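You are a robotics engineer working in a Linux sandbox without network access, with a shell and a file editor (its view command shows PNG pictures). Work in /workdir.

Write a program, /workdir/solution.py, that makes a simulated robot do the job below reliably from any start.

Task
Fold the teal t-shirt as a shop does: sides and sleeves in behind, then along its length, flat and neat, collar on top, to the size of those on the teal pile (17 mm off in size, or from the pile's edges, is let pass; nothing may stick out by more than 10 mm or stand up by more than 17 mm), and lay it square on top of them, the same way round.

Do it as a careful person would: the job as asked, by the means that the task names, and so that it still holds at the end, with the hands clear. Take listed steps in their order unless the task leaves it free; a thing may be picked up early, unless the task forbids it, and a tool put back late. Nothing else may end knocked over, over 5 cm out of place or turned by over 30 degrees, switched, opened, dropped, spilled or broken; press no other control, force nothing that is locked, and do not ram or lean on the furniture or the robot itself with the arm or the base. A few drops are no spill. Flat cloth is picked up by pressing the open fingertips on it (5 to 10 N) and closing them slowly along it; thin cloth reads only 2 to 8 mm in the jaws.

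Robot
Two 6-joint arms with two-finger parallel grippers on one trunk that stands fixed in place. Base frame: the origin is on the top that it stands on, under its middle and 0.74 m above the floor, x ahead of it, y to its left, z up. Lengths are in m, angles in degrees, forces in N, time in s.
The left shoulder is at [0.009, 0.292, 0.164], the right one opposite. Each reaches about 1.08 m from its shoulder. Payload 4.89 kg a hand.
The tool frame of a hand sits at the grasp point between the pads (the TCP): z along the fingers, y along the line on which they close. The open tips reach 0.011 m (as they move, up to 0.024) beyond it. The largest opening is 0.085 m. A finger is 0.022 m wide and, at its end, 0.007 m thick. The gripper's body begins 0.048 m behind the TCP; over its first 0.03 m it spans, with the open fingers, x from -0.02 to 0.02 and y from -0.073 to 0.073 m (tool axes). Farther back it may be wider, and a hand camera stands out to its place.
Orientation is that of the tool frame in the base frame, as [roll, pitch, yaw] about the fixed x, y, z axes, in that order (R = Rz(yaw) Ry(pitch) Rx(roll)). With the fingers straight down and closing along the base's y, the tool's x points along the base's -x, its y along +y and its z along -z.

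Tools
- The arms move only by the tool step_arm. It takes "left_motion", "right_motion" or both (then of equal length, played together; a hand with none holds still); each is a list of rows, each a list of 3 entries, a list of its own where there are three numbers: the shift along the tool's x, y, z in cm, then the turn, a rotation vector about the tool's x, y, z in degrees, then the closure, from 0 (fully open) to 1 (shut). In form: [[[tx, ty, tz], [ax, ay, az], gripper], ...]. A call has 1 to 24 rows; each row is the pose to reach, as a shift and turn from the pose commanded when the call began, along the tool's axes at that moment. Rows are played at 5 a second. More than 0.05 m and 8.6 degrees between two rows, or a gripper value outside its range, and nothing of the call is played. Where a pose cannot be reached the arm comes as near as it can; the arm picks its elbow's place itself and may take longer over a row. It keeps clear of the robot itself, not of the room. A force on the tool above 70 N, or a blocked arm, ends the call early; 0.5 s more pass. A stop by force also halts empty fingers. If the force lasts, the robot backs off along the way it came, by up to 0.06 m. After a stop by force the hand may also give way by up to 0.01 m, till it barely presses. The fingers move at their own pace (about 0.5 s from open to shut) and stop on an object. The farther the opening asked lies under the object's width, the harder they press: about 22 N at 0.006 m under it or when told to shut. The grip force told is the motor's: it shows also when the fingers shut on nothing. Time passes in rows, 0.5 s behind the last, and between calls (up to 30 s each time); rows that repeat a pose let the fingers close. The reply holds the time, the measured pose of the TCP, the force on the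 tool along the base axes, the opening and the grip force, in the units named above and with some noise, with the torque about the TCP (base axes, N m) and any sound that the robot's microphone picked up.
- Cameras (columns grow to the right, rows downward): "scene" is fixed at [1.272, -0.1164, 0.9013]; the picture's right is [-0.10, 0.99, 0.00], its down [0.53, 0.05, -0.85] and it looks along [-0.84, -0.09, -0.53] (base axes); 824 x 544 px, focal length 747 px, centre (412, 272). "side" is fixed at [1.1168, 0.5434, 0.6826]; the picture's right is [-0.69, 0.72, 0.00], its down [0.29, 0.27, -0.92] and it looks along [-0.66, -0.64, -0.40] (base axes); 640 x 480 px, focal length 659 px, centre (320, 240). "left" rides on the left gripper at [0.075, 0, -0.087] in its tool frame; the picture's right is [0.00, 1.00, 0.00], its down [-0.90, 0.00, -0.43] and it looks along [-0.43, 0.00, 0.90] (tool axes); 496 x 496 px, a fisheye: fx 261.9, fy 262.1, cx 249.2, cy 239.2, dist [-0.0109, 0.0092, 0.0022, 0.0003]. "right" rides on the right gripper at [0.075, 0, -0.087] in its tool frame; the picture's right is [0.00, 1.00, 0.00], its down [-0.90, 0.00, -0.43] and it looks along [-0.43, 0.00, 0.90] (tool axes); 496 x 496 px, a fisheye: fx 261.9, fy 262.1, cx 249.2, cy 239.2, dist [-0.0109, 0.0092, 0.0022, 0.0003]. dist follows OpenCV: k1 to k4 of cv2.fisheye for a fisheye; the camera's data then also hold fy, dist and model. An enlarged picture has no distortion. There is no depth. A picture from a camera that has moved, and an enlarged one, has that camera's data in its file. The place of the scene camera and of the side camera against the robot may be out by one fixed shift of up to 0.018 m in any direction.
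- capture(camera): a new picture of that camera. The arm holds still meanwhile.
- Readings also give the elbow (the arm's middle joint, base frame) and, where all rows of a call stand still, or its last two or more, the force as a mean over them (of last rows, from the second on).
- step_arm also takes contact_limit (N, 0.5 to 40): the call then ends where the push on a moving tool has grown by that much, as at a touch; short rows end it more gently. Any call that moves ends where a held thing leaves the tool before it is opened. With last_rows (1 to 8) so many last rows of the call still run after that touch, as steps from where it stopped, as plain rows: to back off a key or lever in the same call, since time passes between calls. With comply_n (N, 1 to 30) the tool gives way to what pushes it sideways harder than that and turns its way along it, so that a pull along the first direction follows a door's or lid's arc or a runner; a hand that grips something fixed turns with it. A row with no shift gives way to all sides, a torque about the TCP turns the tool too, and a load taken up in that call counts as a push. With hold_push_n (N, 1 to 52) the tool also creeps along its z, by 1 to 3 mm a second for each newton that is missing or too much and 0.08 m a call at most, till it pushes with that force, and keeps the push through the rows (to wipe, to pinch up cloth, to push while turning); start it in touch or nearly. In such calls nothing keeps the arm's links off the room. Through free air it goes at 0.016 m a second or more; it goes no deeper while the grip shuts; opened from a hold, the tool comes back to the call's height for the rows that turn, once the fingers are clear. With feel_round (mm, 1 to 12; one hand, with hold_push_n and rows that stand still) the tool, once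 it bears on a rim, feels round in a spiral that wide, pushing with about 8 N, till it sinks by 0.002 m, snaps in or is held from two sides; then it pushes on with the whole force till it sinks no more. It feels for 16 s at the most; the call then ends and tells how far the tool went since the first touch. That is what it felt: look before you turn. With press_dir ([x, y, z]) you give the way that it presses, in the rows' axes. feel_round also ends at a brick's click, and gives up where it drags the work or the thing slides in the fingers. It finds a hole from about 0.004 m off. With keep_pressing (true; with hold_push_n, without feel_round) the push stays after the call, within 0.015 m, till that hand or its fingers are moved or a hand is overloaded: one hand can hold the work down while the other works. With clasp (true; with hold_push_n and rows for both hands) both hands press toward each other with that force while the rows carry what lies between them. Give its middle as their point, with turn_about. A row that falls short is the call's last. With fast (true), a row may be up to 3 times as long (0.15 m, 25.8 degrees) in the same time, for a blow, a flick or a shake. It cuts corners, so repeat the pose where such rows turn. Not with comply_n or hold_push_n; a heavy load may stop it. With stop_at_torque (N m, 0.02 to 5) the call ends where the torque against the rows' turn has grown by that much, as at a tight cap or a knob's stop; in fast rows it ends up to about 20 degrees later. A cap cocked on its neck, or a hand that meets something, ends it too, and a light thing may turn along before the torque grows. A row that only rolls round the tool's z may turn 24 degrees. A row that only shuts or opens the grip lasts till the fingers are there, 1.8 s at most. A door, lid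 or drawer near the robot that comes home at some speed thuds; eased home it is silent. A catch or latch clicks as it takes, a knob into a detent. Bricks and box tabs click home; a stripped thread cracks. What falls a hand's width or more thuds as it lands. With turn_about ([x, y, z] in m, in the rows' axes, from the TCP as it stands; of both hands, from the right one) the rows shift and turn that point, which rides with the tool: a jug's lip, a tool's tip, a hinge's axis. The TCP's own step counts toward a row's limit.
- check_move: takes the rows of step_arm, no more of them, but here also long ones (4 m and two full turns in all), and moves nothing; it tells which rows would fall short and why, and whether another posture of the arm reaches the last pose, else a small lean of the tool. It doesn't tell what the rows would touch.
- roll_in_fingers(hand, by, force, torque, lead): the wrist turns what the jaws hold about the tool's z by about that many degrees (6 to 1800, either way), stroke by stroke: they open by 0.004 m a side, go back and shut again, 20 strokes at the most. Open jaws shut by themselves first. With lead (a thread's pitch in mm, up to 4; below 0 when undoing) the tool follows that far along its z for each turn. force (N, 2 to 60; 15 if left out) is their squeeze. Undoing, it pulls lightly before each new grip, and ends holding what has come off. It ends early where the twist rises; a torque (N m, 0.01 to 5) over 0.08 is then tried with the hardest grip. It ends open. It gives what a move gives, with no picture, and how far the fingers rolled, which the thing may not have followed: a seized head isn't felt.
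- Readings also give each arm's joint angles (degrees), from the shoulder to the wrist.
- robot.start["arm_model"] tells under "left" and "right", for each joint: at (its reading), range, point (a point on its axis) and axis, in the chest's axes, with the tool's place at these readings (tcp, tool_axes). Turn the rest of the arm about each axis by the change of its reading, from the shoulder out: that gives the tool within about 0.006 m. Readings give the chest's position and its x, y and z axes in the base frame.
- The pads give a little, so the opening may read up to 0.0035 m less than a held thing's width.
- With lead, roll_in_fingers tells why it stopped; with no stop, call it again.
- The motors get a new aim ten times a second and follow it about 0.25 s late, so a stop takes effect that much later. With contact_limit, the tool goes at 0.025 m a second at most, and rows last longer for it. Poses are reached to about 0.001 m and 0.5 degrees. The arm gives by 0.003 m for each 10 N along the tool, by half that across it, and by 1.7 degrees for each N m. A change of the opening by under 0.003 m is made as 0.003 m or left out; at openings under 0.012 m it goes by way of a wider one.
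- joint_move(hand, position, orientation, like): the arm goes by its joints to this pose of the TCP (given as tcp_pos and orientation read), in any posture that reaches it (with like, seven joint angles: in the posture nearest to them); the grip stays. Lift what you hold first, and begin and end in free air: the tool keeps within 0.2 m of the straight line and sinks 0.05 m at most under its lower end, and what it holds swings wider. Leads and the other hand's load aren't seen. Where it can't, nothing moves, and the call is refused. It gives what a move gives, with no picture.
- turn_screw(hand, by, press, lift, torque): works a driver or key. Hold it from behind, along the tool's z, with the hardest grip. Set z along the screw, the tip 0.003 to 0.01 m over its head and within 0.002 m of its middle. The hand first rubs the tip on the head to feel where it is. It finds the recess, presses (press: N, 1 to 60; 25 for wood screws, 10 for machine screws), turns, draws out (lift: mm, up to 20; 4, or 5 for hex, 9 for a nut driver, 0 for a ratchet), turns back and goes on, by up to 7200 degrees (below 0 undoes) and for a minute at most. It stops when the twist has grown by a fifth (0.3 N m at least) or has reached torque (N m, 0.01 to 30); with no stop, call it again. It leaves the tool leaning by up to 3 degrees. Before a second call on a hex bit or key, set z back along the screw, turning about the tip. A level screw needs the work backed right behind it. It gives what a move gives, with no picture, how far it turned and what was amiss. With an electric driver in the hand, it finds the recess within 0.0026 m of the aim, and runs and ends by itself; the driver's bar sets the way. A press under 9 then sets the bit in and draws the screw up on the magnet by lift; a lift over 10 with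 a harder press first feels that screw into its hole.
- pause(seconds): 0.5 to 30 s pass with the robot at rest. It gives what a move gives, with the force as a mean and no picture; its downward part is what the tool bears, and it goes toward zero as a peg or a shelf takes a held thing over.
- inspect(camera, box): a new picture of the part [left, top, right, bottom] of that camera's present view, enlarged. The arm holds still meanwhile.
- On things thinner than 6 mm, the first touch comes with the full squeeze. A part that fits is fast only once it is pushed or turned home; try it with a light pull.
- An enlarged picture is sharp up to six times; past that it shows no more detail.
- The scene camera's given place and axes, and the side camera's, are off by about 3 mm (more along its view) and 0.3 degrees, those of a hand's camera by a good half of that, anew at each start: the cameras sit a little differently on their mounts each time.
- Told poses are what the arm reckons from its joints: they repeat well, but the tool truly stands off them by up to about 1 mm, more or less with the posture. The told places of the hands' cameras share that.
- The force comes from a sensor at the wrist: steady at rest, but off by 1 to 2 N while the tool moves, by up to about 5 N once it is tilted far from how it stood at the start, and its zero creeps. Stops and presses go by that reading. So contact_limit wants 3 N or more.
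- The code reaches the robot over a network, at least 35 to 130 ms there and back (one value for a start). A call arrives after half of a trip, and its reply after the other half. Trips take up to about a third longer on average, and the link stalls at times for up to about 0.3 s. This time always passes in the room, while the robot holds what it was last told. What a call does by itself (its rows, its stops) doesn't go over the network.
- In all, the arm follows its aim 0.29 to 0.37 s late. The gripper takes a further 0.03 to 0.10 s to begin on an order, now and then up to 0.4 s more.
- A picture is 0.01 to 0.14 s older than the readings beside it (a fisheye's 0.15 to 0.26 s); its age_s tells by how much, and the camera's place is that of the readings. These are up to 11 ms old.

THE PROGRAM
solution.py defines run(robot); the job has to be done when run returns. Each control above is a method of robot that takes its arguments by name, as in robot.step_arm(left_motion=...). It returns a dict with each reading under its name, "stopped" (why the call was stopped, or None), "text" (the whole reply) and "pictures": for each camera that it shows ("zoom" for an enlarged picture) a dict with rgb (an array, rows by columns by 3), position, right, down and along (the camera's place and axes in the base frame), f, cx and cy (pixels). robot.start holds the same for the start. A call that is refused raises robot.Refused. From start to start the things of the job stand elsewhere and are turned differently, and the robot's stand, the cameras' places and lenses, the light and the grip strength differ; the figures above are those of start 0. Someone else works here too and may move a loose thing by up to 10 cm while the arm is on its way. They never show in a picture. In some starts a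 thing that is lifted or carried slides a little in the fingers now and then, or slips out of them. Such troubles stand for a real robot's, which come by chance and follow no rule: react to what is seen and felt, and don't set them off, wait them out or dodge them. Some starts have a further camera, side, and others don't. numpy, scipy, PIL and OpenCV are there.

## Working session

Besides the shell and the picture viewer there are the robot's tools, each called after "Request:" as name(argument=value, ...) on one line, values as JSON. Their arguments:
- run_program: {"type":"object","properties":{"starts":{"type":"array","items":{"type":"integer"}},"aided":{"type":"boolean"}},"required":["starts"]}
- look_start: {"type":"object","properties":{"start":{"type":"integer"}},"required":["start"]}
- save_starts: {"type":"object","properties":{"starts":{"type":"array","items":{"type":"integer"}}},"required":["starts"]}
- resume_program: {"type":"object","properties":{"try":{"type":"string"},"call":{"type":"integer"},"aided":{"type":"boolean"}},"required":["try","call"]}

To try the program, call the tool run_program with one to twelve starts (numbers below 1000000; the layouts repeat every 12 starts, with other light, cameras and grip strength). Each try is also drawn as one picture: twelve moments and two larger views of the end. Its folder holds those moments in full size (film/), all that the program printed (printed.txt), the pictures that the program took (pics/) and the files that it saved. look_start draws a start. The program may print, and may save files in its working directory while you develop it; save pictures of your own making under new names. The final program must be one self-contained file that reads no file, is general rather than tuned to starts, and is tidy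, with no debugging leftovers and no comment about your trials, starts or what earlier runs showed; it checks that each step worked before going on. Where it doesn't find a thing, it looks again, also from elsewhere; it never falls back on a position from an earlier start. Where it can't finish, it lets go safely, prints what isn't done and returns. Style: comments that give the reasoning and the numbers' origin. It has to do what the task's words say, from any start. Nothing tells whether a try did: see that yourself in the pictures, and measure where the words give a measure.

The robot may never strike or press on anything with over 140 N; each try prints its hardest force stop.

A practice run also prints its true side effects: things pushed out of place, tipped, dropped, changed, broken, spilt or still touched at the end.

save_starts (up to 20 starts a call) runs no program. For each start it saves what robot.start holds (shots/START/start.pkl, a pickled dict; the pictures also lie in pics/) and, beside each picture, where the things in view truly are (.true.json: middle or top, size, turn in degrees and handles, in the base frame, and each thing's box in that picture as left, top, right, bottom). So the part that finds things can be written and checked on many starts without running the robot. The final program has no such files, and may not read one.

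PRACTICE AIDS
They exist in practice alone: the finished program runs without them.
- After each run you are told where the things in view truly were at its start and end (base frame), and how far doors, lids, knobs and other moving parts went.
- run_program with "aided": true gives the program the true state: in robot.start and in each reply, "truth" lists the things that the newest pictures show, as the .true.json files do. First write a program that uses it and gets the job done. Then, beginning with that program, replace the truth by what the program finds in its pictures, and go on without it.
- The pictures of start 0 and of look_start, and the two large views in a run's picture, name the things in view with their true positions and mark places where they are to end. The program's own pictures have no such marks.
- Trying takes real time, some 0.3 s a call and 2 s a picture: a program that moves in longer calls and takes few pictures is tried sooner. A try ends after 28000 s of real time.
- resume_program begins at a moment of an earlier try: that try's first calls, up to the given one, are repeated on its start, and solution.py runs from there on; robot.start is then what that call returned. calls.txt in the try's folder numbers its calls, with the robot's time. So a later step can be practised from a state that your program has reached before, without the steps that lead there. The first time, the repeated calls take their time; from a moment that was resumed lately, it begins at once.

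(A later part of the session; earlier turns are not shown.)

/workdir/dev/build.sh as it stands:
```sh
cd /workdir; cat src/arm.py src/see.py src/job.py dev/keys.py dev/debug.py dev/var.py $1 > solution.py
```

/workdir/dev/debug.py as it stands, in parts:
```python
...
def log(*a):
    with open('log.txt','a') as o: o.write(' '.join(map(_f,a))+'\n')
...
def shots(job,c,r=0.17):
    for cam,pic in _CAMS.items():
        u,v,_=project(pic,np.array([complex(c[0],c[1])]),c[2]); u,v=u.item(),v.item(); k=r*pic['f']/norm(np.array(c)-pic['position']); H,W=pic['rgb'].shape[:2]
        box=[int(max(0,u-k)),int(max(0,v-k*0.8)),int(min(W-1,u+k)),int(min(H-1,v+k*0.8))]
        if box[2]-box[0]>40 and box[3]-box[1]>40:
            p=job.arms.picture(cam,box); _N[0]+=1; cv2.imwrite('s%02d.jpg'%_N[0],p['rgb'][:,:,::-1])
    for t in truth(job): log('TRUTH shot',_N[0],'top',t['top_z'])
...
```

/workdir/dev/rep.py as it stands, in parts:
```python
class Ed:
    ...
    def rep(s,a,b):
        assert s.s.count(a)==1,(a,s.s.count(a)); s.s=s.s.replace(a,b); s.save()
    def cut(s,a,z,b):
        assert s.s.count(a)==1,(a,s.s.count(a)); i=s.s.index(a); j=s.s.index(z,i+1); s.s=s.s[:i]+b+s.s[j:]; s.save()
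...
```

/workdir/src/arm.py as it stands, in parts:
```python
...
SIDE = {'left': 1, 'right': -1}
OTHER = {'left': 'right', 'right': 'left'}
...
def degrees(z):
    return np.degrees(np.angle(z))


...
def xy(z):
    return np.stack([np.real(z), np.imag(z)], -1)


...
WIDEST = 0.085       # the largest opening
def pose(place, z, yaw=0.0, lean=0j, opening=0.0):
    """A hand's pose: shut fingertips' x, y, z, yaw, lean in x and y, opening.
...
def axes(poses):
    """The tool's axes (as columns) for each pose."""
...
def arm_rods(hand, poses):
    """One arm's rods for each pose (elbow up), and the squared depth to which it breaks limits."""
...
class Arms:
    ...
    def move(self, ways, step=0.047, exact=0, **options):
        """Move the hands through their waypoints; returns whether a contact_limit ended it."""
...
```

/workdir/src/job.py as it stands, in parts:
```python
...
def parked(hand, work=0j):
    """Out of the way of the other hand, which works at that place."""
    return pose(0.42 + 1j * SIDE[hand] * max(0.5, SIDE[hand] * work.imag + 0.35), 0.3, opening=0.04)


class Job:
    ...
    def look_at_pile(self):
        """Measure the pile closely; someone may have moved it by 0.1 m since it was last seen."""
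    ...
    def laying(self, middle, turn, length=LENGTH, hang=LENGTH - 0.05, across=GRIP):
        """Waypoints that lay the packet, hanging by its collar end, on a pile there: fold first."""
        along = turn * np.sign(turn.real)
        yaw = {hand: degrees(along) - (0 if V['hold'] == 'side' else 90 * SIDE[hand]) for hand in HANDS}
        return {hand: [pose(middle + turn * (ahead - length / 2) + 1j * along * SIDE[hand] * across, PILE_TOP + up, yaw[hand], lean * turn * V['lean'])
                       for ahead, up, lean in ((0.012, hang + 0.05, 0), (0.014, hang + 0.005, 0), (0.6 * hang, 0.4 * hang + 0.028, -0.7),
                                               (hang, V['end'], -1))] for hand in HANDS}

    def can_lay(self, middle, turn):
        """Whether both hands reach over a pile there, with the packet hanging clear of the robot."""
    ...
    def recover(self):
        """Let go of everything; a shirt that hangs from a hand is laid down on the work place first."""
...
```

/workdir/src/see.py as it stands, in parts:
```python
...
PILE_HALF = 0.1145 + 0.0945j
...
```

```bash
cd /workdir && sed -n 290,560p src/job.py; cat dev/debug.py dev/dry.py dev/rep.py
```

```text
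            face_up = face_up or view.shows_print(outline.points)
            log('diagonal', keeper, [c.score for c in (*sleeves.values(), *hems.values())], face_up)  #D
            if hem.score > max(0.7, sleeve.score + 0.1):        # held by both sleeves
                grips = {free: bite(hem.place, hem.inward)}
                arms.pinch(grips if keeper else {**grips, hand: again(hand, -1j * SIDE[hand])})
            elif sleeve.score > 0.65 and not face_up:
                grips = {free: bite(sleeve.place, sleeve.inward)}
                arms.pinch(grips if keeper else {**grips, hand: again(hand, heading(-110 * SIDE[hand]))})
                return
            else:
                if keeper:
                    arms.let_go({keeper: 1j * SIDE[keeper]})
                if sleeve.score <= 0.65:
                    raise Trouble('no sleeve came to lie flat')
                arms.move({free: [arms.moved(free, up=0.05), parked(free)]})       # print up: the sleeves must change hands
                arms.pinch({hand: bite(sleeve.place, sleeve.inward)})
                self.take_far_end(hand)
            keeper, span, face_up = hand, self.hang_taut(), False
        raise Trouble('the sleeves could not be told apart')

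    def spread(self):
        """Get the shirt flat on its face, collar towards the robot; returns its origin, turn and outline."""
        arms, self.y = self.arms, self.work_y()
        for _ in range(V.get('rounds', 6)):
            view, outline = self.look_at_shirt()
            origin, turn, fit = fit_shirt(outline)
            tips, hems, necks = ({hand: Corner(outline, own(hand, corner), origin, turn, 0.06) for hand in HANDS}
                                 for corner in (SLEEVE, HEM, NECK))
            good = [hand for hand in HANDS if tips[hand].score > 0.7]
            laid, face_up = fit > 0.5 and abs(degrees(-turn)) < 35, view.shows_print(outline.points)
            log('lie', fit, degrees(-turn), laid, face_up, [[c.score for c in d.values()] for d in (tips, hems, necks)], area(outline.points) / area(SHIRT))  #D
            found = min(tip.score for tip in tips.values()) > 0.4 and min(hem.score for hem in hems.values()) > 0.7
            if laid and found and not face_up:
                if len(good) == 2 and min(neck.score for neck in necks.values()) > 0.7:
                    origin, collar = (np.mean([corner.place for corner in pair.values()]) for pair in (hems, necks))
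                    log('length', abs(collar - origin), origin)  #D
                    if abs(collar - origin) > 0.405:        # no pleat is left
                        return origin, way(collar - origin), outline
                arms.pinch({hand: bite(tips[hand].place, -turn * own(hand, 1j)) for hand in HANDS})
            elif laid and good and hems[OTHER[good[0]]].score > 0.5:
                keeper, hem = good[0], hems[OTHER[good[0]]]
                arms.pinch({keeper: bite(tips[keeper].place, tips[keeper].inward),
                            OTHER[keeper]: bite(hem.place, hem.inward)})
                self.take_sleeves(self.hang_taut(), keeper, face_up)
            else:
                self.take_sleeves(self.take_far_corners(outline), None)
            self.lay_by_sleeves()
        raise Trouble('the shirt did not come to lie flat')

    # ------------------------------------------------------------ folding

    def roll_over(self, goals, clearance, level, slide=0.03):
        """Draw the held edges to their goals low over the shirt, and let go at height `level`.

        Kept low, the flap stays taut and the fold rolls along; from a high arc it falls in pleats.
        """
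        arms = self.arms
        shift = {hand: goal - arms.place(hand) for hand, goal in goals.items()}
        arms.move({hand: [arms.moved(hand, part * by, up) for part, up in (
            (min(0.2, clearance / abs(by)), clearance), (0.75, clearance + 0.7 * level), (1, level))]
            for hand, by in shift.items()}, step=0.028)
        arms.let_go({hand: way(by) for hand, by in shift.items()}, slide)

    def fold_sides(self, origin, turn, outline):
        """Fold each side in with its sleeve; returns the origin, turn and outline of the strip.

        After each fold the frame is fitted to the folds made so far, so that the second comes
        parallel to the first and the strip's width away from it.
        """
        done = np.abs(STRIP.imag) < 0.07
        for hand in HANDS:
            outward = turn * own(hand, 1j)
            tip, hem = (Corner(outline, own(hand, corner), origin, turn, 0.06) for corner in (SLEEVE, HEM))
            log('side', tip.score, hem.score)  #D
            if tip.score < 0.55 or hem.score < 0.55:
                raise Trouble('a side of the shirt does not lie flat')
            spots = {hand: bite(tip.place, -outward, 0.018),        # the hem's grip: a finger's half width up
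                     OTHER[hand]: bite(hem.place + 0.013 * turn, -outward, 0.018)}
            self.arms.pinch(spots, hover=0.06)
            # To the mirror image in the fold line; the cloth held came from half a bite farther out.
            self.roll_over({h: spot[0] - outward * (2 * ((spot[0] - origin) / outward).real - WIDTH + 0.008)
                            for h, spot in spots.items()}, 0.03, 0.008)
            self.shirt_at = origin + 0.21 * turn
            _, outline = self.look_at_shirt()
            log_edges('side', outline, origin, turn)  #D
            done |= own(hand, STRIP).imag > 0
            origin, turn, off = outline.fit(STRIP[done], tangents(STRIP)[done], origin, turn, (0.04, 0.03, 0.02, 0.012, 0.012))
            log_edges('refit', outline, origin, turn)  #D
        local = (outline.points - origin) / turn
        log('strip', agreement(off), off.max(), np.ptp(local.real), np.ptp(local.imag))  #D
        if np.ptp(local.imag) > WIDTH + V.get('lax', 0.02) or np.ptp(local.real) < 0.39:
            raise Trouble('the sides are not folded in neatly')
        return origin, turn, outline

    def fold_length(self, origin, turn, outline):
        """Fold the hem over onto the shoulders; returns the fold's middle and the collar's direction."""
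        local = (outline.points - origin) / turn
        fold = local.real.max() - LENGTH
        spots, goals = {}, {}
        for hand in HANDS:
            across = own(hand, GRIP * 1j)
            hem = local.real[np.abs(local.imag - across.imag) < 0.004].min()
            spots[hand] = bite(origin + turn * (hem + across), turn, like=-90.0 * SIDE[hand])
            goals[hand] = origin + turn * (2 * fold - hem - V['short'] + across)
        self.arms.pinch(spots, 0.004)
        # First away from the mast, where the hands would have no room to let go.
        away = max(0.015, 0.17 - (origin + turn * local.real.max()).real)
        self.arms.move({hand: self.arms.moved(hand, -turn * away, 0.012) for hand in HANDS}, step=0.025)
        self.roll_over({hand: goal - turn * away for hand, goal in goals.items()}, 0.075, 0.006, 0.018)
        return origin + turn * (fold - away), turn

    def look_at_packet(self, fold, turn, z=0.015):
        """The folded shirt's fold, direction and outline, from the two sides and the fold."""
        self.shirt_at = fold + turn * LENGTH / 2
        _, outline = self.look_at_shirt(z, 0.16 + 0.16j, height=0.3)
        plain = PACKET.real < LENGTH - 0.06
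        fold, turn, off = outline.fit(PACKET[plain], tangents(PACKET)[plain],
                                      outline.points.mean() - turn * PACKET.mean(), turn)
        log_edges('packet', outline, fold, turn)  #D
        return fold, turn, outline

    # ------------------------------------------------------------ onto the pile

    def slide(self, start, shifts, angle, height, force):
        """Press both open fingertips on a folded thing and slide and turn it over the smooth top."""
        hand = 'left' if (start + shifts[-1] / 2).imag > 0 else 'right'
        yaw = -angle / 2 - 20 * SIDE[hand]
        poses, _ = grips(hand, start + WIDEST / 2 * heading(yaw + 90), heading(yaw + 90), WIDEST, yaw, 20, height)
        if not len(poses):
            raise Trouble('there is no room to slide it')
        self.arms.move({OTHER[hand]: parked(OTHER[hand])})
        self.arms.press(hand, poses[0], force)
        self.arms.move({hand: [self.arms.moved(hand) + pose(shift, 0, angle * (k + 1) / len(shifts))
                               for k, shift in enumerate(shifts)]}, step=0.03, exact=len(shifts))
        self.arms.move({hand: self.arms.moved(hand, up=0.08)})

    def laying(self, middle, turn, length=LENGTH, hang=LENGTH - 0.05, across=GRIP):
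        """Waypoints that lay the packet, hanging by its collar end, on a pile there: fold first."""
        along = turn * np.sign(turn.real)
        yaw = {hand: degrees(along) - (0 if V['hold'] == 'side' else 90 * SIDE[hand]) for hand in HANDS}
        return {hand: [pose(middle + turn * (ahead - length / 2) + 1j * along * SIDE[hand] * across, PILE_TOP + up, yaw[hand], lean * turn * V['lean'])
                       for ahead, up, lean in ((0.012, hang + 0.05, 0), (0.014, hang + 0.005, 0), (0.6 * hang, 0.4 * hang + 0.028, -0.7),
                                               (hang, V['end'], -1))] for hand in HANDS}

    def can_lay(self, middle, turn):
        """Whether both hands reach over a pile there, with the packet hanging clear of the robot."""
        ways = self.laying(middle, turn)
        rows, worst = self.arms.plan(ways, start={hand: ways[hand][0] + pose(0j, 0.1) for hand in HANDS})
        robot = np.concatenate([arm_rods(hand, rows[hand][2:3])[0][0, :3] for hand in HANDS])
        hanging = np.array([[rows[hand][2, :3], rows[hand][2, :3] - LENGTH * UP] for hand in HANDS])
        return (worst < 0.004 and max(norm(rows[hand][:, 4:6]).max() for hand in HANDS) < 38
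                and rod_gap(robot[:, None], hanging).min() > 0.11)

    def carry(self, fold, turn, outline):
        """Lift the packet by its collar end and lay it on the pile, which turns it collar side up."""
        arms, along = self.arms, turn * np.sign(turn.real)
        local = (outline.points - fold) / turn
        length = local.real.max()
        if V['hold'] == 'side':
            hang, across = min(length - 0.04, 0.385 - length), WIDTH / 2 - 0.02
            arms.pinch({hand: (fold + turn * hang + 1j * along * SIDE[hand] * across, -1j * along * SIDE[hand], 0.032, degrees(along)) for hand in HANDS}, 0.008)
        else:
            across = V['across']
            edge = np.mean([local.real[np.abs(local.imag - side * across) < 0.004].max() for side in (1, -1)])
            hang = edge - V['bite']
            arms.pinch({hand: (fold + turn * hang + 1j * along * SIDE[hand] * across, -turn, V['bite'] + 0.008, degrees(along) - 90 * SIDE[hand])
                        for hand in HANDS}, 0.008)
        log('hang', length, hang)  #D
        shots(self, (*xy(fold + turn * 0.11), 0.02))  #D
        arms.move({hand: [arms.moved(hand, -turn * hang * part, hang * up) for part, up in ((0.1, 0.35), (0.5, 0.85), (0.85, 1.5))]
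                   for hand in HANDS}, step=0.03)
        ways = self.laying(*self.pile, length, hang, across)
        arms.move({hand: [points[0]] * 4 for hand, points in ways.items()}, step=0.035)
        shots(self, arms.pose['left'][:3] / 2 + arms.pose['right'][:3] / 2 - [0, 0, 0.1])  #D
        arms.move({hand: points[1:] for hand, points in ways.items()}, step=0.02)
        shots(self, (*xy(self.pile[0]), 0.05))  #D
        outward = self.pile[1] * np.sign(self.pile[1].real) * 1j
        arms.let_go({hand: outward * SIDE[hand] if V['hold'] == 'side' else self.pile[1] for hand in HANDS}, 0.04)

    def place(self, fold, turn):
        fold, turn, _ = self.look_at_packet(fold, turn)
        home = self.pile
        shifts = sorted((x - 1j * y * np.sign(home[0].imag) for x in np.arange(0, 0.13, 0.03) for y in np.arange(0, 0.46, 0.05)), key=abs)
        shift = next((s for s in shifts if (self.pile_box() + s).real.max() < self.front and self.can_lay(home[0] + s, home[1])), None)
        log('shift', shift)  #D
        if shift is None:
            raise Trouble('the pile is out of reach')
        box = self.pile_box() + shift
        stage = next(p for p in 0.34 - 1j * np.arange(0, 0.4, 0.01) * np.sign(home[0].imag) if distance_to(box, p)[0] > 0.17)
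        middle = fold + turn * LENGTH / 2
        self.slide(middle, [stage - middle], degrees(-home[1] / turn), 0.022, 4)
        for _ in range(3):
            if abs(home[0] + shift - self.pile[0]) < 0.02:
                break
            rest = home[0] + shift - self.pile[0]
            self.slide(self.pile[0], [rest.real + 0j, 1.05 * rest], degrees(home[1] / self.pile[1]), PILE_TOP + 0.006, 5)
            self.pile = (home[0] + shift, home[1])
            self.look_at_pile()
        self.look_at_pile()
        self.carry(*self.look_at_packet(stage + home[1] * LENGTH / 2, -home[1]))
        view = self.look(self.pile[0], 0.16 + 0.16j, PILE_TOP + 0.012, height=0.3)
        log_view(self, view, view.outlines(view.cloth(), 0.01)[0]); log_pile(self)  #D
        log_placed(self, view)  #D
        shots(self, (*xy(self.pile[0]), 0.05))  #D
        self.pile_top += 0.021
        V['tries'] = 0  #D
        self.push_pile_to(home[0])

    def push_pile_to(self, goal):
        """Push the pile by its lowest shirt, first across, then along; two open fingers keep it straight."""
        arms = self.arms
        for axis, half in ((1j, PILE_HALF.imag), (1, PILE_HALF.real)):
            middle, turn = self.pile
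            rest = ((goal - middle) / (axis * turn)).real
            if abs(rest) < 0.015:
                continue
            hand, ahead = 'left' if middle.imag > 0 else 'right', np.sign(rest) * axis * turn
            yaw = (degrees(ahead) + 90 - 30 * SIDE[hand]) % 180 - 90 + 30 * SIDE[hand]
            arms.move({OTHER[hand]: parked(OTHER[hand])})
            arms.move({hand: [pose(middle + (along - half - 0.004) * ahead, z, yaw, 25 * ahead, WIDEST) for along, z in (
                (-0.03, 0.14), (-0.03, 0), (abs(rest), 0), (abs(rest) - 0.03, 0), (abs(rest) - 0.04, 0.14))]},
                step=[0.047, 0.04, 0.02, 0.03, 0.047], exact=4)
            self.pile = (middle + abs(rest) * ahead, turn)
            self.look_at_pile()
            shots(self, (*xy(self.pile[0]), 0.05))  #D

    def recover(self):
        """Let go of everything; a shirt that hangs from a hand is laid down on the work place first."""
        arms = self.arms
        for _ in range(3):
            try:
                holder = next((hand for hand in HANDS if arms.holds(hand) and arms.height(hand) > 0.04), None)
                free = [hand for hand in HANDS if hand != holder]
                arms.move({hand: [arms.moved(hand, opening=0.04),
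                                  arms.moved(hand, up=max(0, 0.16 - arms.height(hand)), opening=0.04)] for hand in free})
                if not holder:
                    return
                self.lay_tail(holder)
                arms.move({holder: arms.moved(holder, -0.05j * SIDE[holder], -0.15)})
            except Trouble as trouble:
                log('TROUBLE in recover', trouble)  #D

    def run(self):
        self.get_bearings()
        for _ in range(V.get('tries', 3)):
            try:
                self.place(*self.fold_length(*self.fold_sides(*self.spread())))
                return
            except Trouble as trouble:
                log('TROUBLE', trouble)  #D
                self.recover()
                if not V['tries'] or self.arms.reply['clock'] > V['until']: return  #D


def run(robot):
    debug_start(robot)  #D
    Job(robot).run()
import time, traceback
V={}; _N=[0,time.time()]
def _f(x):
    if isinstance(x,(complex,np.complexfloating)): return '%.3f%+.3fj'%(x.real,x.imag)
    if isinstance(x,(float,np.floating)): return '%.3f'%x if abs(x)<10 else '%.1f'%x
    if isinstance(x,(list,tuple,np.ndarray)): return '('+' '.join(map(_f,x))+')'
    return str(x)
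def log(*a):
    with open('log.txt','a') as o: o.write(' '.join(map(_f,a))+'\n')
def log_step(s,aims,missed):
    R=s.reply; _N.append(0); del _N[3:]
    log('  step',len(next(iter(aims.values()))),'t',R['clock'],'real',round(time.time()-_N[1]),R['stopped'] or '','err',missed,*[(h[0],R[h+'_tcp_pos'],np.round(s.force(h),1).tolist().__repr__(),'%.4f'%s.width(h)) for h in aims])
    if missed>0.01 or R['stopped']: log('TEXT',[l[:200] for l in R['text'].split('\n') if 'short' in l])
def truth(job,name='teal t-shirt'):
    return [t for t in (getattr(job.arms,'seen',None) or []) if t['name']==name]
def log_view(job,view,line):
    im=np.ascontiguousarray(view.rgb[:,:,::-1]); _N[0]+=1
    cv2.polylines(im,[view.cells(line)],True,(0,255,255),1)
    for t in truth(job):
        log('TRUTH view',_N[0],'t',job.arms.reply['clock'],t['own_corners'],t['neck'],'top',t['top_z'],'open',t['lies_open'],'rect',[abs(complex(*t['corners'][k][:2])-complex(*t['corners'][k+1][:2])) for k in(0,1)])
        for k,p in enumerate(t['own_corners']+[t['neck']]): cv2.putText(im,str(k),tuple(map(int,view.cells(np.array([complex(*p[:2])]))[0]+[-5,5])),0,0.5,(0,0,255),2)
    if not truth(job): log('view',_N[0],'t',job.arms.reply['clock'])
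    cv2.imwrite('v%02d.jpg'%_N[0],im,[cv2.IMWRITE_JPEG_QUALITY,92])
def log_pile(job):
    log('pile',job.pile[0],degrees(job.pile[1]),[(t['centre'],t['yaw']+90) for t in truth(job,'folded teal t-shirt')])
def log_edges(name,outline,o,r):
    L=(outline.points-o)/r; out=[]
    for s in np.arange(0.02,L.real.max()-0.03,0.04):
        k=np.abs(L.real-s)<0.004
        if k.any(): out.append('%d/%d'%(L.imag[k].min()*1e3,L.imag[k].max()*1e3))
    ends=['%d/%d'%(L.real[k].min()*1e3,L.real[k].max()*1e3) for t in(-0.08,-0.05,0,0.05,0.08) for k in[np.abs(L.imag-t)<0.004] if k.any()]
    log('EDGES',name,o,degrees(r),'sides',*out,'ends',*ends)
def shots(job,c,r=0.17):
    for cam,pic in _CAMS.items():
        u,v,_=project(pic,np.array([complex(c[0],c[1])]),c[2]); u,v=u.item(),v.item(); k=r*pic['f']/norm(np.array(c)-pic['position']); H,W=pic['rgb'].shape[:2]
        box=[int(max(0,u-k)),int(max(0,v-k*0.8)),int(min(W-1,u+k)),int(min(H-1,v+k*0.8))]
        if box[2]-box[0]>40 and box[3]-box[1]>40:
            p=job.arms.picture(cam,box); _N[0]+=1; cv2.imwrite('s%02d.jpg'%_N[0],p['rgb'][:,:,::-1])
    for t in truth(job): log('TRUTH shot',_N[0],'top',t['top_z'])
_CAMS={}
def debug_start(robot):
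    for c in('scene','side'):
        if c in robot.start.get('pictures',{}): _CAMS[c]=robot.start['pictures'][c]
    V.update(variants(robot)); log('V',V)
_run=run
def run(robot):
    try: _run(robot)
    except Exception: log(traceback.format_exc())
def log_placed(job,view):
    T=sorted(truth(job,'folded teal t-shirt'),key=lambda t:-t['centre'][2]); m,r=(complex(*T[0]['centre'][:2]),heading(T[0]['yaw']+90)) if T else job.pile
    log_edges('placed',Outline(view.outlines(view.cloth(),0.01)[0]),m-r*PILE_HALF.real,r)
    for t in truth(job): log('FINAL top',t['top_z'],'corners',[(complex(*c[:2])-m)/r for c in t['corners']],'own',[(complex(*c[:2])-m)/r for c in t['own_corners']],'pile moved',(m-job.pile[0])/r)
"""dry run of solution.py on a kinematic robot with drawn pictures (only to catch slips in the code)"""
import sys,os,time
os.makedirs('/workdir/tmp/dry',exist_ok=True); os.chdir('/workdir/tmp/dry')
exec(open('/workdir/solution.py').read()); exec(open('/workdir/dev/fake.py').read())
P=[(0.38,-0.281,90),(0.381,-0.301,95),(0.304,-0.369,90),(0.363,-0.465,88),(0.252,0.621,-94),(0.315,-0.534,83),(0.277,-0.248,119),(0.264,0.654,-84),(0.377,-0.329,82),(0.214,0.226,-74),(0.284,-0.27,107),(0.38,-0.338,80)]
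W={}
class Drawn(Fake):
    def step_arm(s,**k):
        R=Fake.step_arm(s,**k); span=R['left_tcp_pos'][1]-R['right_tcp_pos'][1]
        R['right_contact_force']=[0,max(0,span-0.465)*270,7. if R['right_tcp_pos'][2]<0.029+(W.get('zz',0)) else 0]
        R['left_contact_force']=[0,0,7. if R['left_tcp_pos'][2]<0.029+W.get('zz',0) else 0]
        for h in HANDS:
            if k.get(h+'_motion'): s.state[h+'_gripper_width']=R[h+'_gripper_width']=max(0.003,WIDEST*(1-k[h+'_motion'][-1][2]))
        return R
    def capture(s,camera):
        h=camera if camera in HANDS else 'left'
        R=Rot.from_euler('xyz',s.state[h+'_orientation'],degrees=True)
        p=dict(position=np.array(s.state[h+'_tcp_pos'])+R.apply([0.075,0,-0.087]),right=np.array([0,1.,0]),down=np.array([1.,0,0]),along=np.array([0,0,-1.]),f=330.,cx=400,cy=400)
        p['rgb']=im=np.full((800,800,3),170,np.uint8)
        def draw(poly,z,col):
            u,v,_=project(p,poly,z); cv2.fillPoly(im,[np.round(np.c_[u.ravel(),v.ravel()]*16).astype(np.int32)],col,shift=4)
        m,r=W['pile']; z=W['top']-0.003
        draw(m+r*PILE_BOX,z,(66,120,126)); draw(m+r*PIZZA,z,(200,150,80)); draw(m+r*PIZZA[PIZZA.real<-0.022],z,(220,200,90))
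        if W['shirt'] is not None: draw(W['shirt'],0.003,(66,120,126))
        return dict(pictures={camera:p})
def after(name,f):
    g=getattr(Job,name)
    def h(self,*a,**k):
        r=g(self,*a,**k); f(self,*a); return r
    setattr(Job,name,h)
_look=Job.look_at_shirt
def look2(self,*a,**k):
    if k.get('half')==0.17+0.2j:
        hp=self.arms.place(k['holder']); W['shirt']=hp+way(self.shirt_at-hp)*np.array([0.1+0.05j,0.3+0.06j,0.4,0.3-0.06j,0.1-0.05j])
    return _look(self,*a,**k)
Job.look_at_shirt=look2
def diag(self,span):
    l,r=(self.arms.place(h) for h in HANDS); t=way((r-l)/(HEM-np.conj(SLEEVE))); S=(l+r-t*(HEM+np.conj(SLEEVE)))/2+t*SHIRT; W['shirt']=S[S.real<l.real]
after('lay_outwards',diag)
def flat(self,*a): W['o']=self.front-0.02+1j*self.y; W['shirt']=W['o']-SHIRT; W['k']=0
after('draw_out',flat)
_lbs=Job.lay_by_sleeves
def lbs(self):
    W['shirt']=self.front+1j*self.work_y()-(np.minimum(SHIRT.real,np.maximum(0.16,SHIRT.real-0.13))+1j*SHIRT.imag); _lbs(self)
Job.lay_by_sleeves=lbs
after('get_bearings',lambda s:setattr(s,'front',0.51 if n in(5,6) else 0.56))
def roll(self,*a):
    W['k']+=1; S=SHIRT
    if W['k']==1: W['shirt']=W['o']-(S.real+1j*np.maximum(S.imag,-WIDTH/2))
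    if W['k']==2: W['shirt']=W['o']-STRIP
    if W['k']==3: W['shirt']=W['o']-0.15-PACKET
after('roll_over',roll)
def slid(self,start,shifts,angle,height,force):
    if height>0.03: W['pile']=(W['pile'][0]+shifts[-1]/1.05,W['pile'][1]*heading(angle))
    else: W['shirt']=start+shifts[-1]+(W['shirt']-start)*heading(angle)
    W["zz"]=0.025 if height<0.03 or W["zz"] else 0
after('slide',slid)
def carried(self,*a): W['shirt']=None
after('carry',carried)
_push=Job.push_pile_to
def push(self,g):
    W['top']=0.063; lp=Job.look_at_pile
    def lp2(s): W['pile']=s.pile; lp(s)
    Job.look_at_pile=lp2; _push(self,g); Job.look_at_pile=lp
Job.push_pile_to=push
for n in map(int,sys.argv[1:]):
    x,y,a=P[n]; W.update(pile=(complex(x,y),heading(a+90)),top=0.042,zz=0,shirt=0.3-0.02j*np.sign(y)*3+np.array([0.1,0.07j,-0.08+0.05j,-0.08-0.05j,-0.07j]))
    open('log.txt','w').close(); t=time.process_time(); R=Drawn(n); run(R)
    print('==',n,'sim',round(R.state['clock']),'cpu',round(time.process_time()-t,1)); os.system("grep -v '^  step' log.txt | grep -v '^view' | cut -c1-220"+(" | grep -A30 -E 'STRAIN|TROUBLE|Trace' | grep -vE '^(EDGES|lie|taut|pinched|pile|diagonal|strip)'" if len(sys.argv)>2 else ''))
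class Ed:
    def __init__(s,f): s.f='/workdir/src/'+f; s.s=open(s.f).read()
    def rep(s,a,b):
        assert s.s.count(a)==1,(a,s.s.count(a)); s.s=s.s.replace(a,b); s.save()
    def cut(s,a,z,b):
        assert s.s.count(a)==1,(a,s.s.count(a)); i=s.s.index(a); j=s.s.index(z,i+1); s.s=s.s[:i]+b+s.s[j:]; s.save()
    def save(s): open(s.f,'w').write(s.s)
```

```bash
cd /workdir && python3 - <<'E'
exec(open('dev/rep.py').read()); j=Ed('job.py')
j.cut("            hand, ahead = 'left' if middle.imag > 0 else 'right', np.sign(rest) * axis * turn","            self.pile = (middle + abs(rest) * ahead, turn)","""            hand, ahead = 'left' if middle.imag > 0 else 'right', np.sign(rest) * axis * turn
            facing = (degrees(ahead) + 90 - 30 * SIDE[hand]) % 180 - 90 + 30 * SIDE[hand]
            arms.move({OTHER[hand]: parked(OTHER[hand])})
            pushes = [np.array([pose(middle + (along - half - 0.004) * ahead, z, yaw, lean * ahead, WIDEST) for along, z in (
                (-0.03, 0.14), (-0.03, 0), (abs(rest), 0), (abs(rest) - 0.03, 0), (abs(rest) - 0.04, 0.14))])
                for lean in (25, 10, 0) for yaw in (facing, facing - 180 * np.sign(facing))]
            push = min(pushes, key=lambda poses: arm_rods(hand, poses)[1].max())
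            log('push', rest, push[2], [arm_rods(hand, p)[1].max() ** 0.5 for p in pushes])  #D
            arms.move({hand: push}, step=[0.047, 0.04, 0.02, 0.03, 0.047], exact=4)
""")
j.rep("""        ways = self.laying(middle, turn)
        rows, worst""","""        ways = self.laying(middle, turn)
        ways = {hand: points + [points[-1] + pose(0.04 * turn, up, opening=0.025) for up in (0, 0.06)] for hand, points in ways.items()}
        rows, worst""")
E
sh dev/build.sh; python3 dev/dry.py 4 | tail -20;  python3 dev/dry.py 9 | tail -12; python3 dev/dry.py 10 | tail -12
```

```text
pinched ((left 0.003 7.000) (right 0.003 7.000))
EDGES side 0.540-0.000j 180.0 sides -92/91 -92/91 -92/91 -92/91 -92/91 -92/92 -92/92 -92/92 -92/92 -92/92 ends 0/392 0/412 0/400 0/413 0/391
EDGES refit 0.540+0.000j -180.0 sides -92/92 -92/92 -92/92 -92/92 -92/92 -92/92 -92/92 -92/92 -92/92 -92/92 ends 0/392 0/412 0/400 0/413 0/392
strip 1.000 0.002 0.414 0.185
pinched ((left 0.003 7.000) (right 0.003 7.000))
EDGES packet 0.387+0.000j -180.0 sides -89/89 -89/89 -89/89 -89/89 -89/89 ends 0/196 0/215 0/202 0/215 0/197
shift 0.060-0.100j
pile 0.312+0.521j -3.771 ()
pile 0.312+0.521j -3.877 ()
EDGES packet 0.452-0.008j 176.2 sides -89/89 -89/89 -89/89 -89/89 -89/89 ends 0/197 0/215 0/203 0/216 0/196
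pinched ((left 0.003 0.000) (right 0.003 0.000))
hang 0.217 0.172
pile 0.312+0.521j -3.877 ()
EDGES placed 0.198+0.529j -3.877 sides -90/90 -90/91 -90/91 -90/90 -91/90 ends 4/224 4/224 5/224 4/224 4/223
push 0.096 (0.312 0.518 0.000 86.1 0.000 0.000 0.085) (0.069 0.069 0.062 0.062 0.046 0.046)
STRAIN 0.018 ((0.305 0.411 0.000 86.1 0.000 0.000 0.085) (0.420 -0.500 0.300 0.000 0.000 0.000 0.040))
pile 0.319+0.616j -4.019 ()
push -0.067 (0.371 0.613 0.000 -4.019 -24.9 1.752 0.085) (0.000 0.000 0.000 0.000 0.000 0.000)
pile 0.253+0.621j -4.173 ()
== 4 sim 190 cpu 4.3
pile 0.214+0.126j 16.0 ()
EDGES packet 0.448-0.090j -164.2 sides -89/89 -89/89 -89/89 -89/89 -89/89 ends 0/197 0/216 0/202 0/216 0/196
pinched ((left 0.003 0.000) (right 0.003 0.000))
hang 0.216 0.170
pile 0.214+0.126j 16.0 ()
EDGES placed 0.104+0.094j 16.0 sides -90/91 -91/91 -90/90 -91/91 -90/90 ends 4/223 4/223 4/224 4/224 4/224
push 0.096 (0.215 0.124 0.000 -74.0 -6.872 24.0 0.085) (0.009 0.000 0.004 0.000 0.000 0.000)
pile 0.188+0.219j 16.0 ()
push 0.027 (0.101 0.193 0.000 16.0 24.0 6.889 0.085) (0.009 0.009 0.040 0.040 0.103 0.103)
STRAIN 0.009 ((0.101 0.193 0.000 16.0 24.0 6.889 0.085) (0.420 -0.500 0.300 0.000 0.000 0.000 0.040))
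pile 0.215+0.226j 15.9 ()
== 9 sim 196 cpu 4.2
pile 0.374-0.220j -162.9 ()
pile 0.374-0.220j -163.0 ()
EDGES packet 0.234+0.018j 17.1 sides -89/89 -89/89 -89/89 -89/89 -89/89 ends 0/195 0/216 0/201 0/215 0/195
pinched ((left 0.003 0.000) (right 0.003 0.000))
hang 0.216 0.171
pile 0.374-0.220j -163.1 ()
EDGES placed 0.483-0.187j -163.1 sides -91/90 -90/90 -90/90 -90/90 -89/91 ends 5/224 4/224 4/224 4/223 4/223
push 0.022 (0.352 -0.147 0.000 -73.1 7.247 -23.9 0.085) (0.000 0.000 0.000 0.000 0.000 0.000)
pile 0.380-0.241j -163.2 ()
push 0.100 (0.397 -0.236 0.000 16.8 -23.9 -7.245 0.085) (0.000 0.040 0.000 0.039 0.000 0.037)
pile 0.284-0.270j -163.2 ()
== 10 sim 202 cpu 3.9
```

```bash
cd /workdir && python3 - <<'E'
exec(open('dev/rep.py').read()); j=Ed('job.py')
j.cut("    def push_pile_to(self, goal):","    def recover(self):",'''    def pushing(self, middle, turn, goal, axis):
        """Hand, waypoints and shift of a push on the pile's lowest shirt, towards `goal` along one of its axes."""
        rest, half = ((goal - middle) / (axis * turn)).real, (PILE_HALF / axis).real
        hand, ahead = 'left' if middle.imag > 0 else 'right', np.sign(rest) * axis * turn
        facing = (degrees(ahead) + 90 - 30 * SIDE[hand]) % 180 - 90 + 30 * SIDE[hand]
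        pushes = [np.array([pose(middle + (along - half - 0.004) * ahead, z, yaw, lean * ahead, WIDEST) for along, z in (
            (-0.025, 0.1), (-0.025, 0), (abs(rest), 0), (abs(rest) - 0.025, 0), (abs(rest) - 0.03, 0.1))])
            for lean in (25, 10, 0) for yaw in (facing, facing - 180 * np.sign(facing))]
        return hand, min(pushes, key=lambda poses: arm_rods(hand, poses)[1].max()), abs(rest) * ahead

    def can_push(self, middle, turn, goal):
        for axis in (1j, 1):
            hand, poses, shift = self.pushing(middle, turn, goal, axis)
            if abs(shift) > 0.03 and arm_rods(hand, poses)[1].max() > 0.005 ** 2:
                return False
            middle += shift
        return True

    def push_pile_to(self, goal):
        """Push the pile first across, then along; two open fingers keep it straight."""
        for axis in (1j, 1):
            hand, poses, shift = self.pushing(*self.pile, goal, axis)
            log('push', shift, poses[2], arm_rods(hand, poses)[1].max() ** 0.5)  #D
            if abs(shift) > 0.015 and arm_rods(hand, poses)[1].max() < 0.02 ** 2:
                self.arms.move({OTHER[hand]: parked(OTHER[hand])})
                self.arms.move({hand: poses}, step=[0.047, 0.04, 0.02, 0.03, 0.047], exact=4)
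                self.pile = (self.pile[0] + shift, self.pile[1])
                self.look_at_pile()
                shots(self, (*xy(self.pile[0]), 0.05))  #D

''')
j.rep("""self.front and self.can_lay(home[0] + s, home[1])), None)""","""self.front
                      and self.can_push(home[0] + s, home[1], home[0]) and self.can_lay(home[0] + s, home[1])), None)""")
j.rep("np.arange(0, 0.13, 0.03)","np.arange(0, 0.19, 0.03)")
E
sh dev/build.sh; for n in 0 1 2 3 4 5 6 7 8 9 10 11; do python3 dev/dry.py $n | grep -E '^(==|shift|push|STRAIN|TROUBLE|Trace)'; done
```

```text
shift 0.000+0.000j
push 0.000+0.000j (0.380 -0.380 0.000 -90.0 0.006 25.0 0.085) 0.000
push 0.000-0.000j (0.261 -0.281 0.000 -0.013 0.000 0.000 0.085) 0.170
== 0 sim 177 cpu 2.8
shift 0.030+0.000j
push -0.000+0.003j (0.419 -0.397 0.000 -85.0 -2.197 24.9 0.085) 0.000
push -0.030-0.003j (0.499 -0.293 0.000 5.042 -9.961 -0.879 0.085) 0.000
== 1 sim 187 cpu 2.1
shift 0.090+0.000j
STRAIN 0.003 ((0.398 0.073 -0.007 0.039 0.000 0.000 0.000) (0.398 -0.072 -0.007 0.039 0.000 0.000 0.000))
push -0.000-0.000j (0.394 -0.271 0.000 -90.0 -0.020 -25.0 0.085) 0.000
push -0.090+0.000j (0.422 -0.369 0.000 -0.045 -10.000 0.008 0.085) 0.000
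== 2 sim 187 cpu 3.9
shift 0.000+0.000j
push -0.000-0.000j (0.366 -0.367 0.000 -92.1 -0.898 -25.0 0.085) 0.000
push 0.000-0.000j (0.244 -0.461 0.000 -2.059 0.000 0.000 0.085) 0.170
== 3 sim 172 cpu 2.0
shift 0.090-0.100j
push 0.006+0.094j (0.342 0.516 0.000 86.1 0.676 9.977 0.085) 0.000
push -0.097+0.007j (0.371 0.613 0.000 -4.019 -24.9 1.752 0.085) 0.000
== 4 sim 190 cpu 3.8
shift 0.060+0.150j
push -0.019-0.155j (0.368 -0.441 0.000 -97.1 -3.096 -24.8 0.085) 0.000
push -0.040+0.005j (0.432 -0.549 0.000 -7.291 -24.8 3.173 0.085) 0.000
== 5 sim 197 cpu 3.1
STRAIN 0.002 ((0.190 0.343 0.022 0.032 -36.0 -0.020 0.026) (0.478 0.261 0.015 0.032 0.000 0.000 0.026))
shift 0.030+0.000j
push -0.007+0.013j (0.348 -0.321 0.000 -60.9 -12.2 21.8 0.085) 0.000
push -0.023-0.013j (0.387 -0.203 0.000 29.1 -21.8 -12.2 0.085) 0.000
== 6 sim 193 cpu 2.7
shift 0.090-0.100j
push -0.011+0.108j (0.353 0.564 0.000 95.9 -2.578 24.9 0.085) 0.000
push -0.079-0.008j (0.383 0.666 0.000 6.031 -24.9 -2.627 0.085) 0.000
== 7 sim 191 cpu 4.5
shift 0.000+0.000j
STRAIN 0.003 ((0.407 0.065 -0.007 -7.883 0.000 0.000 0.000) (0.387 -0.079 -0.007 -7.883 0.000 0.000 0.000))
push -0.000-0.000j (0.391 -0.232 0.000 -98.1 -3.537 -24.7 0.085) 0.000
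push -0.000+0.000j (0.494 -0.346 0.000 -8.134 -24.7 3.537 0.085) 0.000
== 8 sim 171 cpu 2.1
shift 0.000-0.100j
push -0.026+0.092j (0.215 0.124 0.000 -74.0 -6.872 24.0 0.085) 0.000
push 0.026+0.007j (0.101 0.193 0.000 16.0 24.0 6.908 0.085) 0.009
STRAIN 0.009 ((0.101 0.193 0.000 16.0 24.0 6.908 0.085) (0.420 -0.500 0.300 0.000 0.000 0.000 0.040))
== 9 sim 194 cpu 2.8
shift 0.090+0.050j
push 0.006-0.021j (0.352 -0.147 0.000 -73.1 7.247 -23.9 0.085) 0.000
push -0.096-0.029j (0.397 -0.236 0.000 16.8 -23.9 -7.245 0.085) 0.000
== 10 sim 202 cpu 3.3
shift 0.030+0.000j
push -0.001-0.005j (0.426 -0.246 0.000 -100.0 -4.340 -24.6 0.085) 0.000
push -0.029+0.005j (0.497 -0.353 0.000 -9.998 -9.848 1.736 0.085) 0.000
== 11 sim 185 cpu 2.3
```

Request:
run_program(starts=[0,1,2,3,4,5,6,7,8,9,10,11], aided=true)

```text
start 0: the program ran to its end; ended at 250 s after 140 calls; force stops 0; side effects: none; picture: runs/022_start0/film.png
truly, at the start (base frame, m): teal t-shirt middle [0.191, -0.082, 0.032], its own corners (two of the hem, then the upper outer ends) [[0.268, -0.042, 0.002], [0.2, -0.083, 0.002], [0.115, -0.002, 0.001], [0.268, -0.136, 0.001]], the middle of its top edge [0.097, -0.083, 0.002], 21% lying open; folded teal t-shirt middle [0.38, -0.281, 0.031], turned 90.0 degrees; folded teal t-shirt middle [0.37, -0.284, 0.01], turned 87.0 degrees
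truly, at the end (base frame, m): teal t-shirt middle [0.424, -0.274, 0.061], its own corners (two of the hem, then the upper outer ends) [[0.386, -0.39, 0.002], [0.383, -0.315, 0.079], [0.406, -0.289, 0.071], [0.404, -0.227, 0.06]], the middle of its top edge [0.361, -0.212, 0.061], 25% lying open; folded teal t-shirt middle [0.379, -0.288, 0.031], turned 88.0 degrees; folded teal t-shirt middle [0.369, -0.286, 0.01], turned 87.0 degrees

start 1: the program ran to its end; ended at 240 s after 127 calls; force stops 0; side effects: none; picture: runs/022_start1/film.png
truly, at the start (base frame, m): teal t-shirt middle [0.229, -0.058, 0.032], its own corners (two of the hem, then the upper outer ends) [[0.301, -0.009, 0.002], [0.238, -0.058, 0.002], [0.144, 0.012, 0.001], [0.312, -0.102, 0.001]], the middle of its top edge [0.136, -0.07, 0.002], 20% lying open; folded teal t-shirt middle [0.381, -0.301, 0.031], turned 95.0 degrees; folded teal t-shirt middle [0.369, -0.308, 0.01], turned 92.0 degrees
truly, at the end (base frame, m): teal t-shirt middle [0.285, 0.076, 0.005], its own corners (two of the hem, then the upper outer ends) [[0.495, 0.251, 0.002], [0.51, -0.071, 0.008], [0.209, -0.164, 0.001], [0.2, 0.291, 0.001]], the middle of its top edge [0.095, 0.056, 0.005], 93% lying open; folded teal t-shirt middle [0.38, -0.311, 0.031], turned 92.0 degrees; folded teal t-shirt middle [0.368, -0.31, 0.01], turned 92.0 degrees

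start 2: the program ran to its end; ended at 443 s after 264 calls; force stops 0; side effects: none; picture: runs/022_start2/film.png
truly, at the start (base frame, m): teal t-shirt middle [0.245, -0.008, 0.032], its own corners (two of the hem, then the upper outer ends) [[0.332, -0.01, 0.002], [0.253, -0.013, 0.002], [0.217, 0.098, 0.001], [0.287, -0.092, 0.001]], the middle of its top edge [0.163, 0.037, 0.002], 21% lying open; folded teal t-shirt middle [0.304, -0.369, 0.031], turned 90.0 degrees; folded teal t-shirt middle [0.294, -0.372, 0.01], turned 88.0 degrees
truly, at the end (base frame, m): teal t-shirt middle [0.324, -0.419, 0.059], its own corners (two of the hem, then the upper outer ends) [[0.324, -0.465, 0.083], [0.305, -0.318, 0.063], [0.407, -0.3, 0.017], [0.364, -0.409, 0.088]], the middle of its top edge [0.376, -0.515, 0.053], 28% lying open; folded teal t-shirt middle [0.302, -0.404, 0.031], turned 90.0 degrees; folded teal t-shirt middle [0.299, -0.407, 0.01], turned 87.0 degrees

start 3: the program ran to its end; ended at 277 s after 146 calls; force stops 0; side effects: none; picture: runs/022_start3/film.png
truly, at the start (base frame, m): teal t-shirt middle [0.238, -0.172, 0.032], its own corners (two of the hem, then the upper outer ends) [[0.325, -0.182, 0.002], [0.245, -0.178, 0.002], [0.221, -0.063, 0.001], [0.272, -0.259, 0.001]], the middle of its top edge [0.16, -0.119, 0.002], 21% lying open; folded teal t-shirt middle [0.363, -0.465, 0.031], turned 88.0 degrees; folded teal t-shirt middle [0.353, -0.466, 0.01], turned 85.0 degrees
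truly, at the end (base frame, m): teal t-shirt middle [0.32, 0.004, 0.004], its own corners (two of the hem, then the upper outer ends) [[0.539, 0.164, 0.002], [0.525, -0.129, 0.002], [0.234, -0.227, 0.001], [0.247, 0.222, 0.004]], the middle of its top edge [0.124, 0.005, 0.002], 92% lying open

start 4: the program ran to its end; ended at 461 s after 244 calls; force stops 0; side effects: none; picture: runs/022_start4/film.png
truly, at the start (base frame, m): teal t-shirt middle [0.284, 0.384, 0.032], its own corners (two of the hem, then the upper outer ends) [[0.202, 0.357, 0.002], [0.276, 0.386, 0.002], [0.346, 0.292, 0.001], [0.218, 0.449, 0.001]], the middle of its top edge [0.377, 0.368, 0.002], 20% lying open; folded teal t-shirt middle [0.252, 0.621, 0.031], turned -94.0 degrees; folded teal t-shirt middle [0.262, 0.62, 0.01], turned -96.0 degrees
truly, at the end (base frame, m): teal t-shirt middle [0.195, 0.024, 0.009], its own corners (two of the hem, then the upper outer ends) [[0.292, 0.204, 0.002], [0.34, -0.106, 0.004], [0.234, -0.209, 0.001], [0.189, 0.241, 0.002]], the middle of its top edge [0.104, 0.001, 0.003], 51% lying open

start 5: the program ran to its end; ended at 251 s after 159 calls; force stops 0; side effects: shirt pile was pushed out of place; picture: runs/022_start5/film.png
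truly, at the start (base frame, m): teal t-shirt middle [0.15, -0.22, 0.032], its own corners (two of the hem, then the upper outer ends) [[0.235, -0.235, 0.002], [0.156, -0.226, 0.002], [0.139, -0.11, 0.001], [0.178, -0.309, 0.001]], the middle of its top edge [0.075, -0.163, 0.002], 21% lying open; folded teal t-shirt middle [0.315, -0.534, 0.031], turned 83.0 degrees; folded teal t-shirt middle [0.305, -0.53, 0.01], turned 80.0 degrees
truly, at the end (base frame, m): teal t-shirt middle [0.388, -0.501, 0.053], its own corners (two of the hem, then the upper outer ends) [[0.387, -0.657, 0.051], [0.389, -0.431, 0.072], [0.431, -0.477, 0.06], [0.386, -0.458, 0.069]], the middle of its top edge [0.425, -0.396, 0.008], 29% lying open; folded teal t-shirt middle [0.37, -0.539, 0.031], turned 87.0 degrees; folded teal t-shirt middle [0.36, -0.536, 0.01], turned 85.0 degrees

start 6: the program ran to its end; ended at 292 s after 182 calls; force stops 0; side effects: none; picture: runs/022_start6/film.png
truly, at the start (base frame, m): teal t-shirt middle [0.19, -0.072, 0.032], its own corners (two of the hem, then the upper outer ends) [[0.272, -0.044, 0.002], [0.198, -0.075, 0.001], [0.126, 0.018, 0.001], [0.257, -0.136, 0.001]], the middle of its top edge [0.097, -0.059, 0.002], 20% lying open; folded teal t-shirt middle [0.277, -0.248, 0.031], turned 119.0 degrees; folded teal t-shirt middle [0.271, -0.252, 0.01], turned 116.0 degrees
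truly, at the end (base frame, m): teal t-shirt middle [0.296, -0.207, 0.062], its own corners (two of the hem, then the upper outer ends) [[0.238, -0.306, 0.055], [0.202, -0.237, 0.057], [0.318, -0.228, 0.057], [0.291, -0.174, 0.072]], the middle of its top edge [0.236, -0.202, 0.079], 26% lying open; folded teal t-shirt middle [0.291, -0.244, 0.031], turned 118.0 degrees; folded teal t-shirt middle [0.287, -0.244, 0.01], turned 116.0 degrees

start 7: the program ran to its end; ended at 216 s after 115 calls; force stops 0; side effects: none; picture: runs/022_start7/film.png
truly, at the start (base frame, m): teal t-shirt middle [0.311, 0.309, 0.032], its own corners (two of the hem, then the upper outer ends) [[0.224, 0.303, 0.002], [0.303, 0.314, 0.002], [0.349, 0.206, 0.001], [0.261, 0.389, 0.001]], the middle of its top edge [0.397, 0.273, 0.002], 20% lying open; folded teal t-shirt middle [0.264, 0.654, 0.031], turned -84.0 degrees; folded teal t-shirt middle [0.276, 0.663, 0.01], turned -87.0 degrees
truly, at the end (base frame, m): teal t-shirt middle [0.31, 0.005, 0.004], its own corners (two of the hem, then the upper outer ends) [[0.534, 0.156, 0.002], [0.528, -0.16, 0.008], [0.228, -0.216, 0.001], [0.227, 0.231, 0.005]], the middle of its top edge [0.129, 0.006, 0.002], 91% lying open

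start 8: the program ran to its end; ended at 296 s after 180 calls; force stops 0; side effects: none; picture: runs/022_start8/film.png
truly, at the start (base frame, m): teal t-shirt middle [0.225, -0.084, 0.032], its own corners (two of the hem, then the upper outer ends) [[0.309, -0.065, 0.002], [0.233, -0.087, 0.002], [0.172, 0.013, 0.001], [0.285, -0.155, 0.001]], the middle of its top edge [0.134, -0.059, 0.002], 21% lying open; folded teal t-shirt middle [0.377, -0.329, 0.031], turned 82.0 degrees; folded teal t-shirt middle [0.367, -0.325, 0.01], turned 80.0 degrees
truly, at the end (base frame, m): teal t-shirt middle [0.369, -0.344, 0.063], its own corners (two of the hem, then the upper outer ends) [[0.411, -0.385, 0.081], [0.42, -0.281, 0.067], [0.35, -0.353, 0.084], [0.362, -0.317, 0.072]], the middle of its top edge [0.452, -0.348, 0.043], 19% lying open; folded teal t-shirt middle [0.386, -0.338, 0.031], turned 83.0 degrees; folded teal t-shirt middle [0.38, -0.33, 0.01], turned 81.0 degrees

start 9: the program ran to its end; ended at 225 s after 138 calls; force stops 0; side effects: none; picture: runs/022_start9/film.png
truly, at the start (base frame, m): teal t-shirt middle [0.232, 0.043, 0.032], its own corners (two of the hem, then the upper outer ends) [[0.149, 0.018, 0.002], [0.223, 0.047, 0.002], [0.292, -0.049, 0.001], [0.166, 0.109, 0.001]], the middle of its top edge [0.324, 0.027, 0.002], 21% lying open; folded teal t-shirt middle [0.214, 0.226, 0.031], turned -74.0 degrees
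truly, at the end (base frame, m): teal t-shirt middle [0.186, 0.147, 0.041], its own corners (two of the hem, then the upper outer ends) [[0.253, 0.28, 0.059], [0.282, 0.196, 0.053], [0.156, 0.073, 0.017], [0.195, 0.106, 0.029]], the middle of its top edge [0.199, 0.004, 0.002], 35% lying open; folded teal t-shirt middle [0.194, 0.214, 0.031], turned -76.0 degrees; folded teal t-shirt middle [0.204, 0.222, 0.01], turned -79.0 degrees

start 10: the program ran to its end; ended at 389 s after 234 calls; force stops 0; side effects: none; picture: runs/022_start10/film.png
truly, at the start (base frame, m): teal t-shirt middle [0.296, -0.044, 0.032], its own corners (two of the hem, then the upper outer ends) [[0.382, -0.032, 0.002], [0.304, -0.047, 0.002], [0.251, 0.057, 0.001], [0.35, -0.12, 0.001]], the middle of its top edge [0.207, -0.012, 0.002], 21% lying open; folded teal t-shirt middle [0.284, -0.27, 0.031], turned 107.0 degrees; folded teal t-shirt middle [0.275, -0.282, 0.01], turned 104.0 degrees
truly, at the end (base frame, m): teal t-shirt middle [0.308, -0.213, 0.042], its own corners (two of the hem, then the upper outer ends) [[0.205, -0.126, 0.015], [0.275, -0.089, 0.012], [0.308, -0.227, 0.059], [0.299, -0.315, 0.043]], the middle of its top edge [0.208, -0.296, 0.052], 36% lying open; folded teal t-shirt middle [0.297, -0.267, 0.031], turned 108.0 degrees; folded teal t-shirt middle [0.294, -0.274, 0.01], turned 105.0 degrees

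start 11: the program ran to its end; ended at 260 s after 160 calls; force stops 0; side effects: none; picture: runs/022_start11/film.png
truly, at the start (base frame, m): teal t-shirt middle [0.242, -0.009, 0.032], its own corners (two of the hem, then the upper outer ends) [[0.327, -0.03, 0.002], [0.248, -0.016, 0.002], [0.238, 0.101, 0.001], [0.265, -0.1, 0.001]], the middle of its top edge [0.171, 0.052, 0.002], 20% lying open; folded teal t-shirt middle [0.38, -0.338, 0.031], turned 80.0 degrees; folded teal t-shirt middle [0.37, -0.336, 0.01], turned 77.0 degrees
truly, at the end (base frame, m): teal t-shirt middle [0.393, -0.339, 0.063], its own corners (two of the hem, then the upper outer ends) [[0.374, -0.395, 0.101], [0.398, -0.283, 0.074], [0.398, -0.318, 0.046], [0.418, -0.297, 0.065]], the middle of its top edge [0.362, -0.353, 0.095], 19% lying open; folded teal t-shirt middle [0.386, -0.339, 0.031], turned 82.0 degrees; folded teal t-shirt middle [0.378, -0.335, 0.01], turned 79.0 degrees
```

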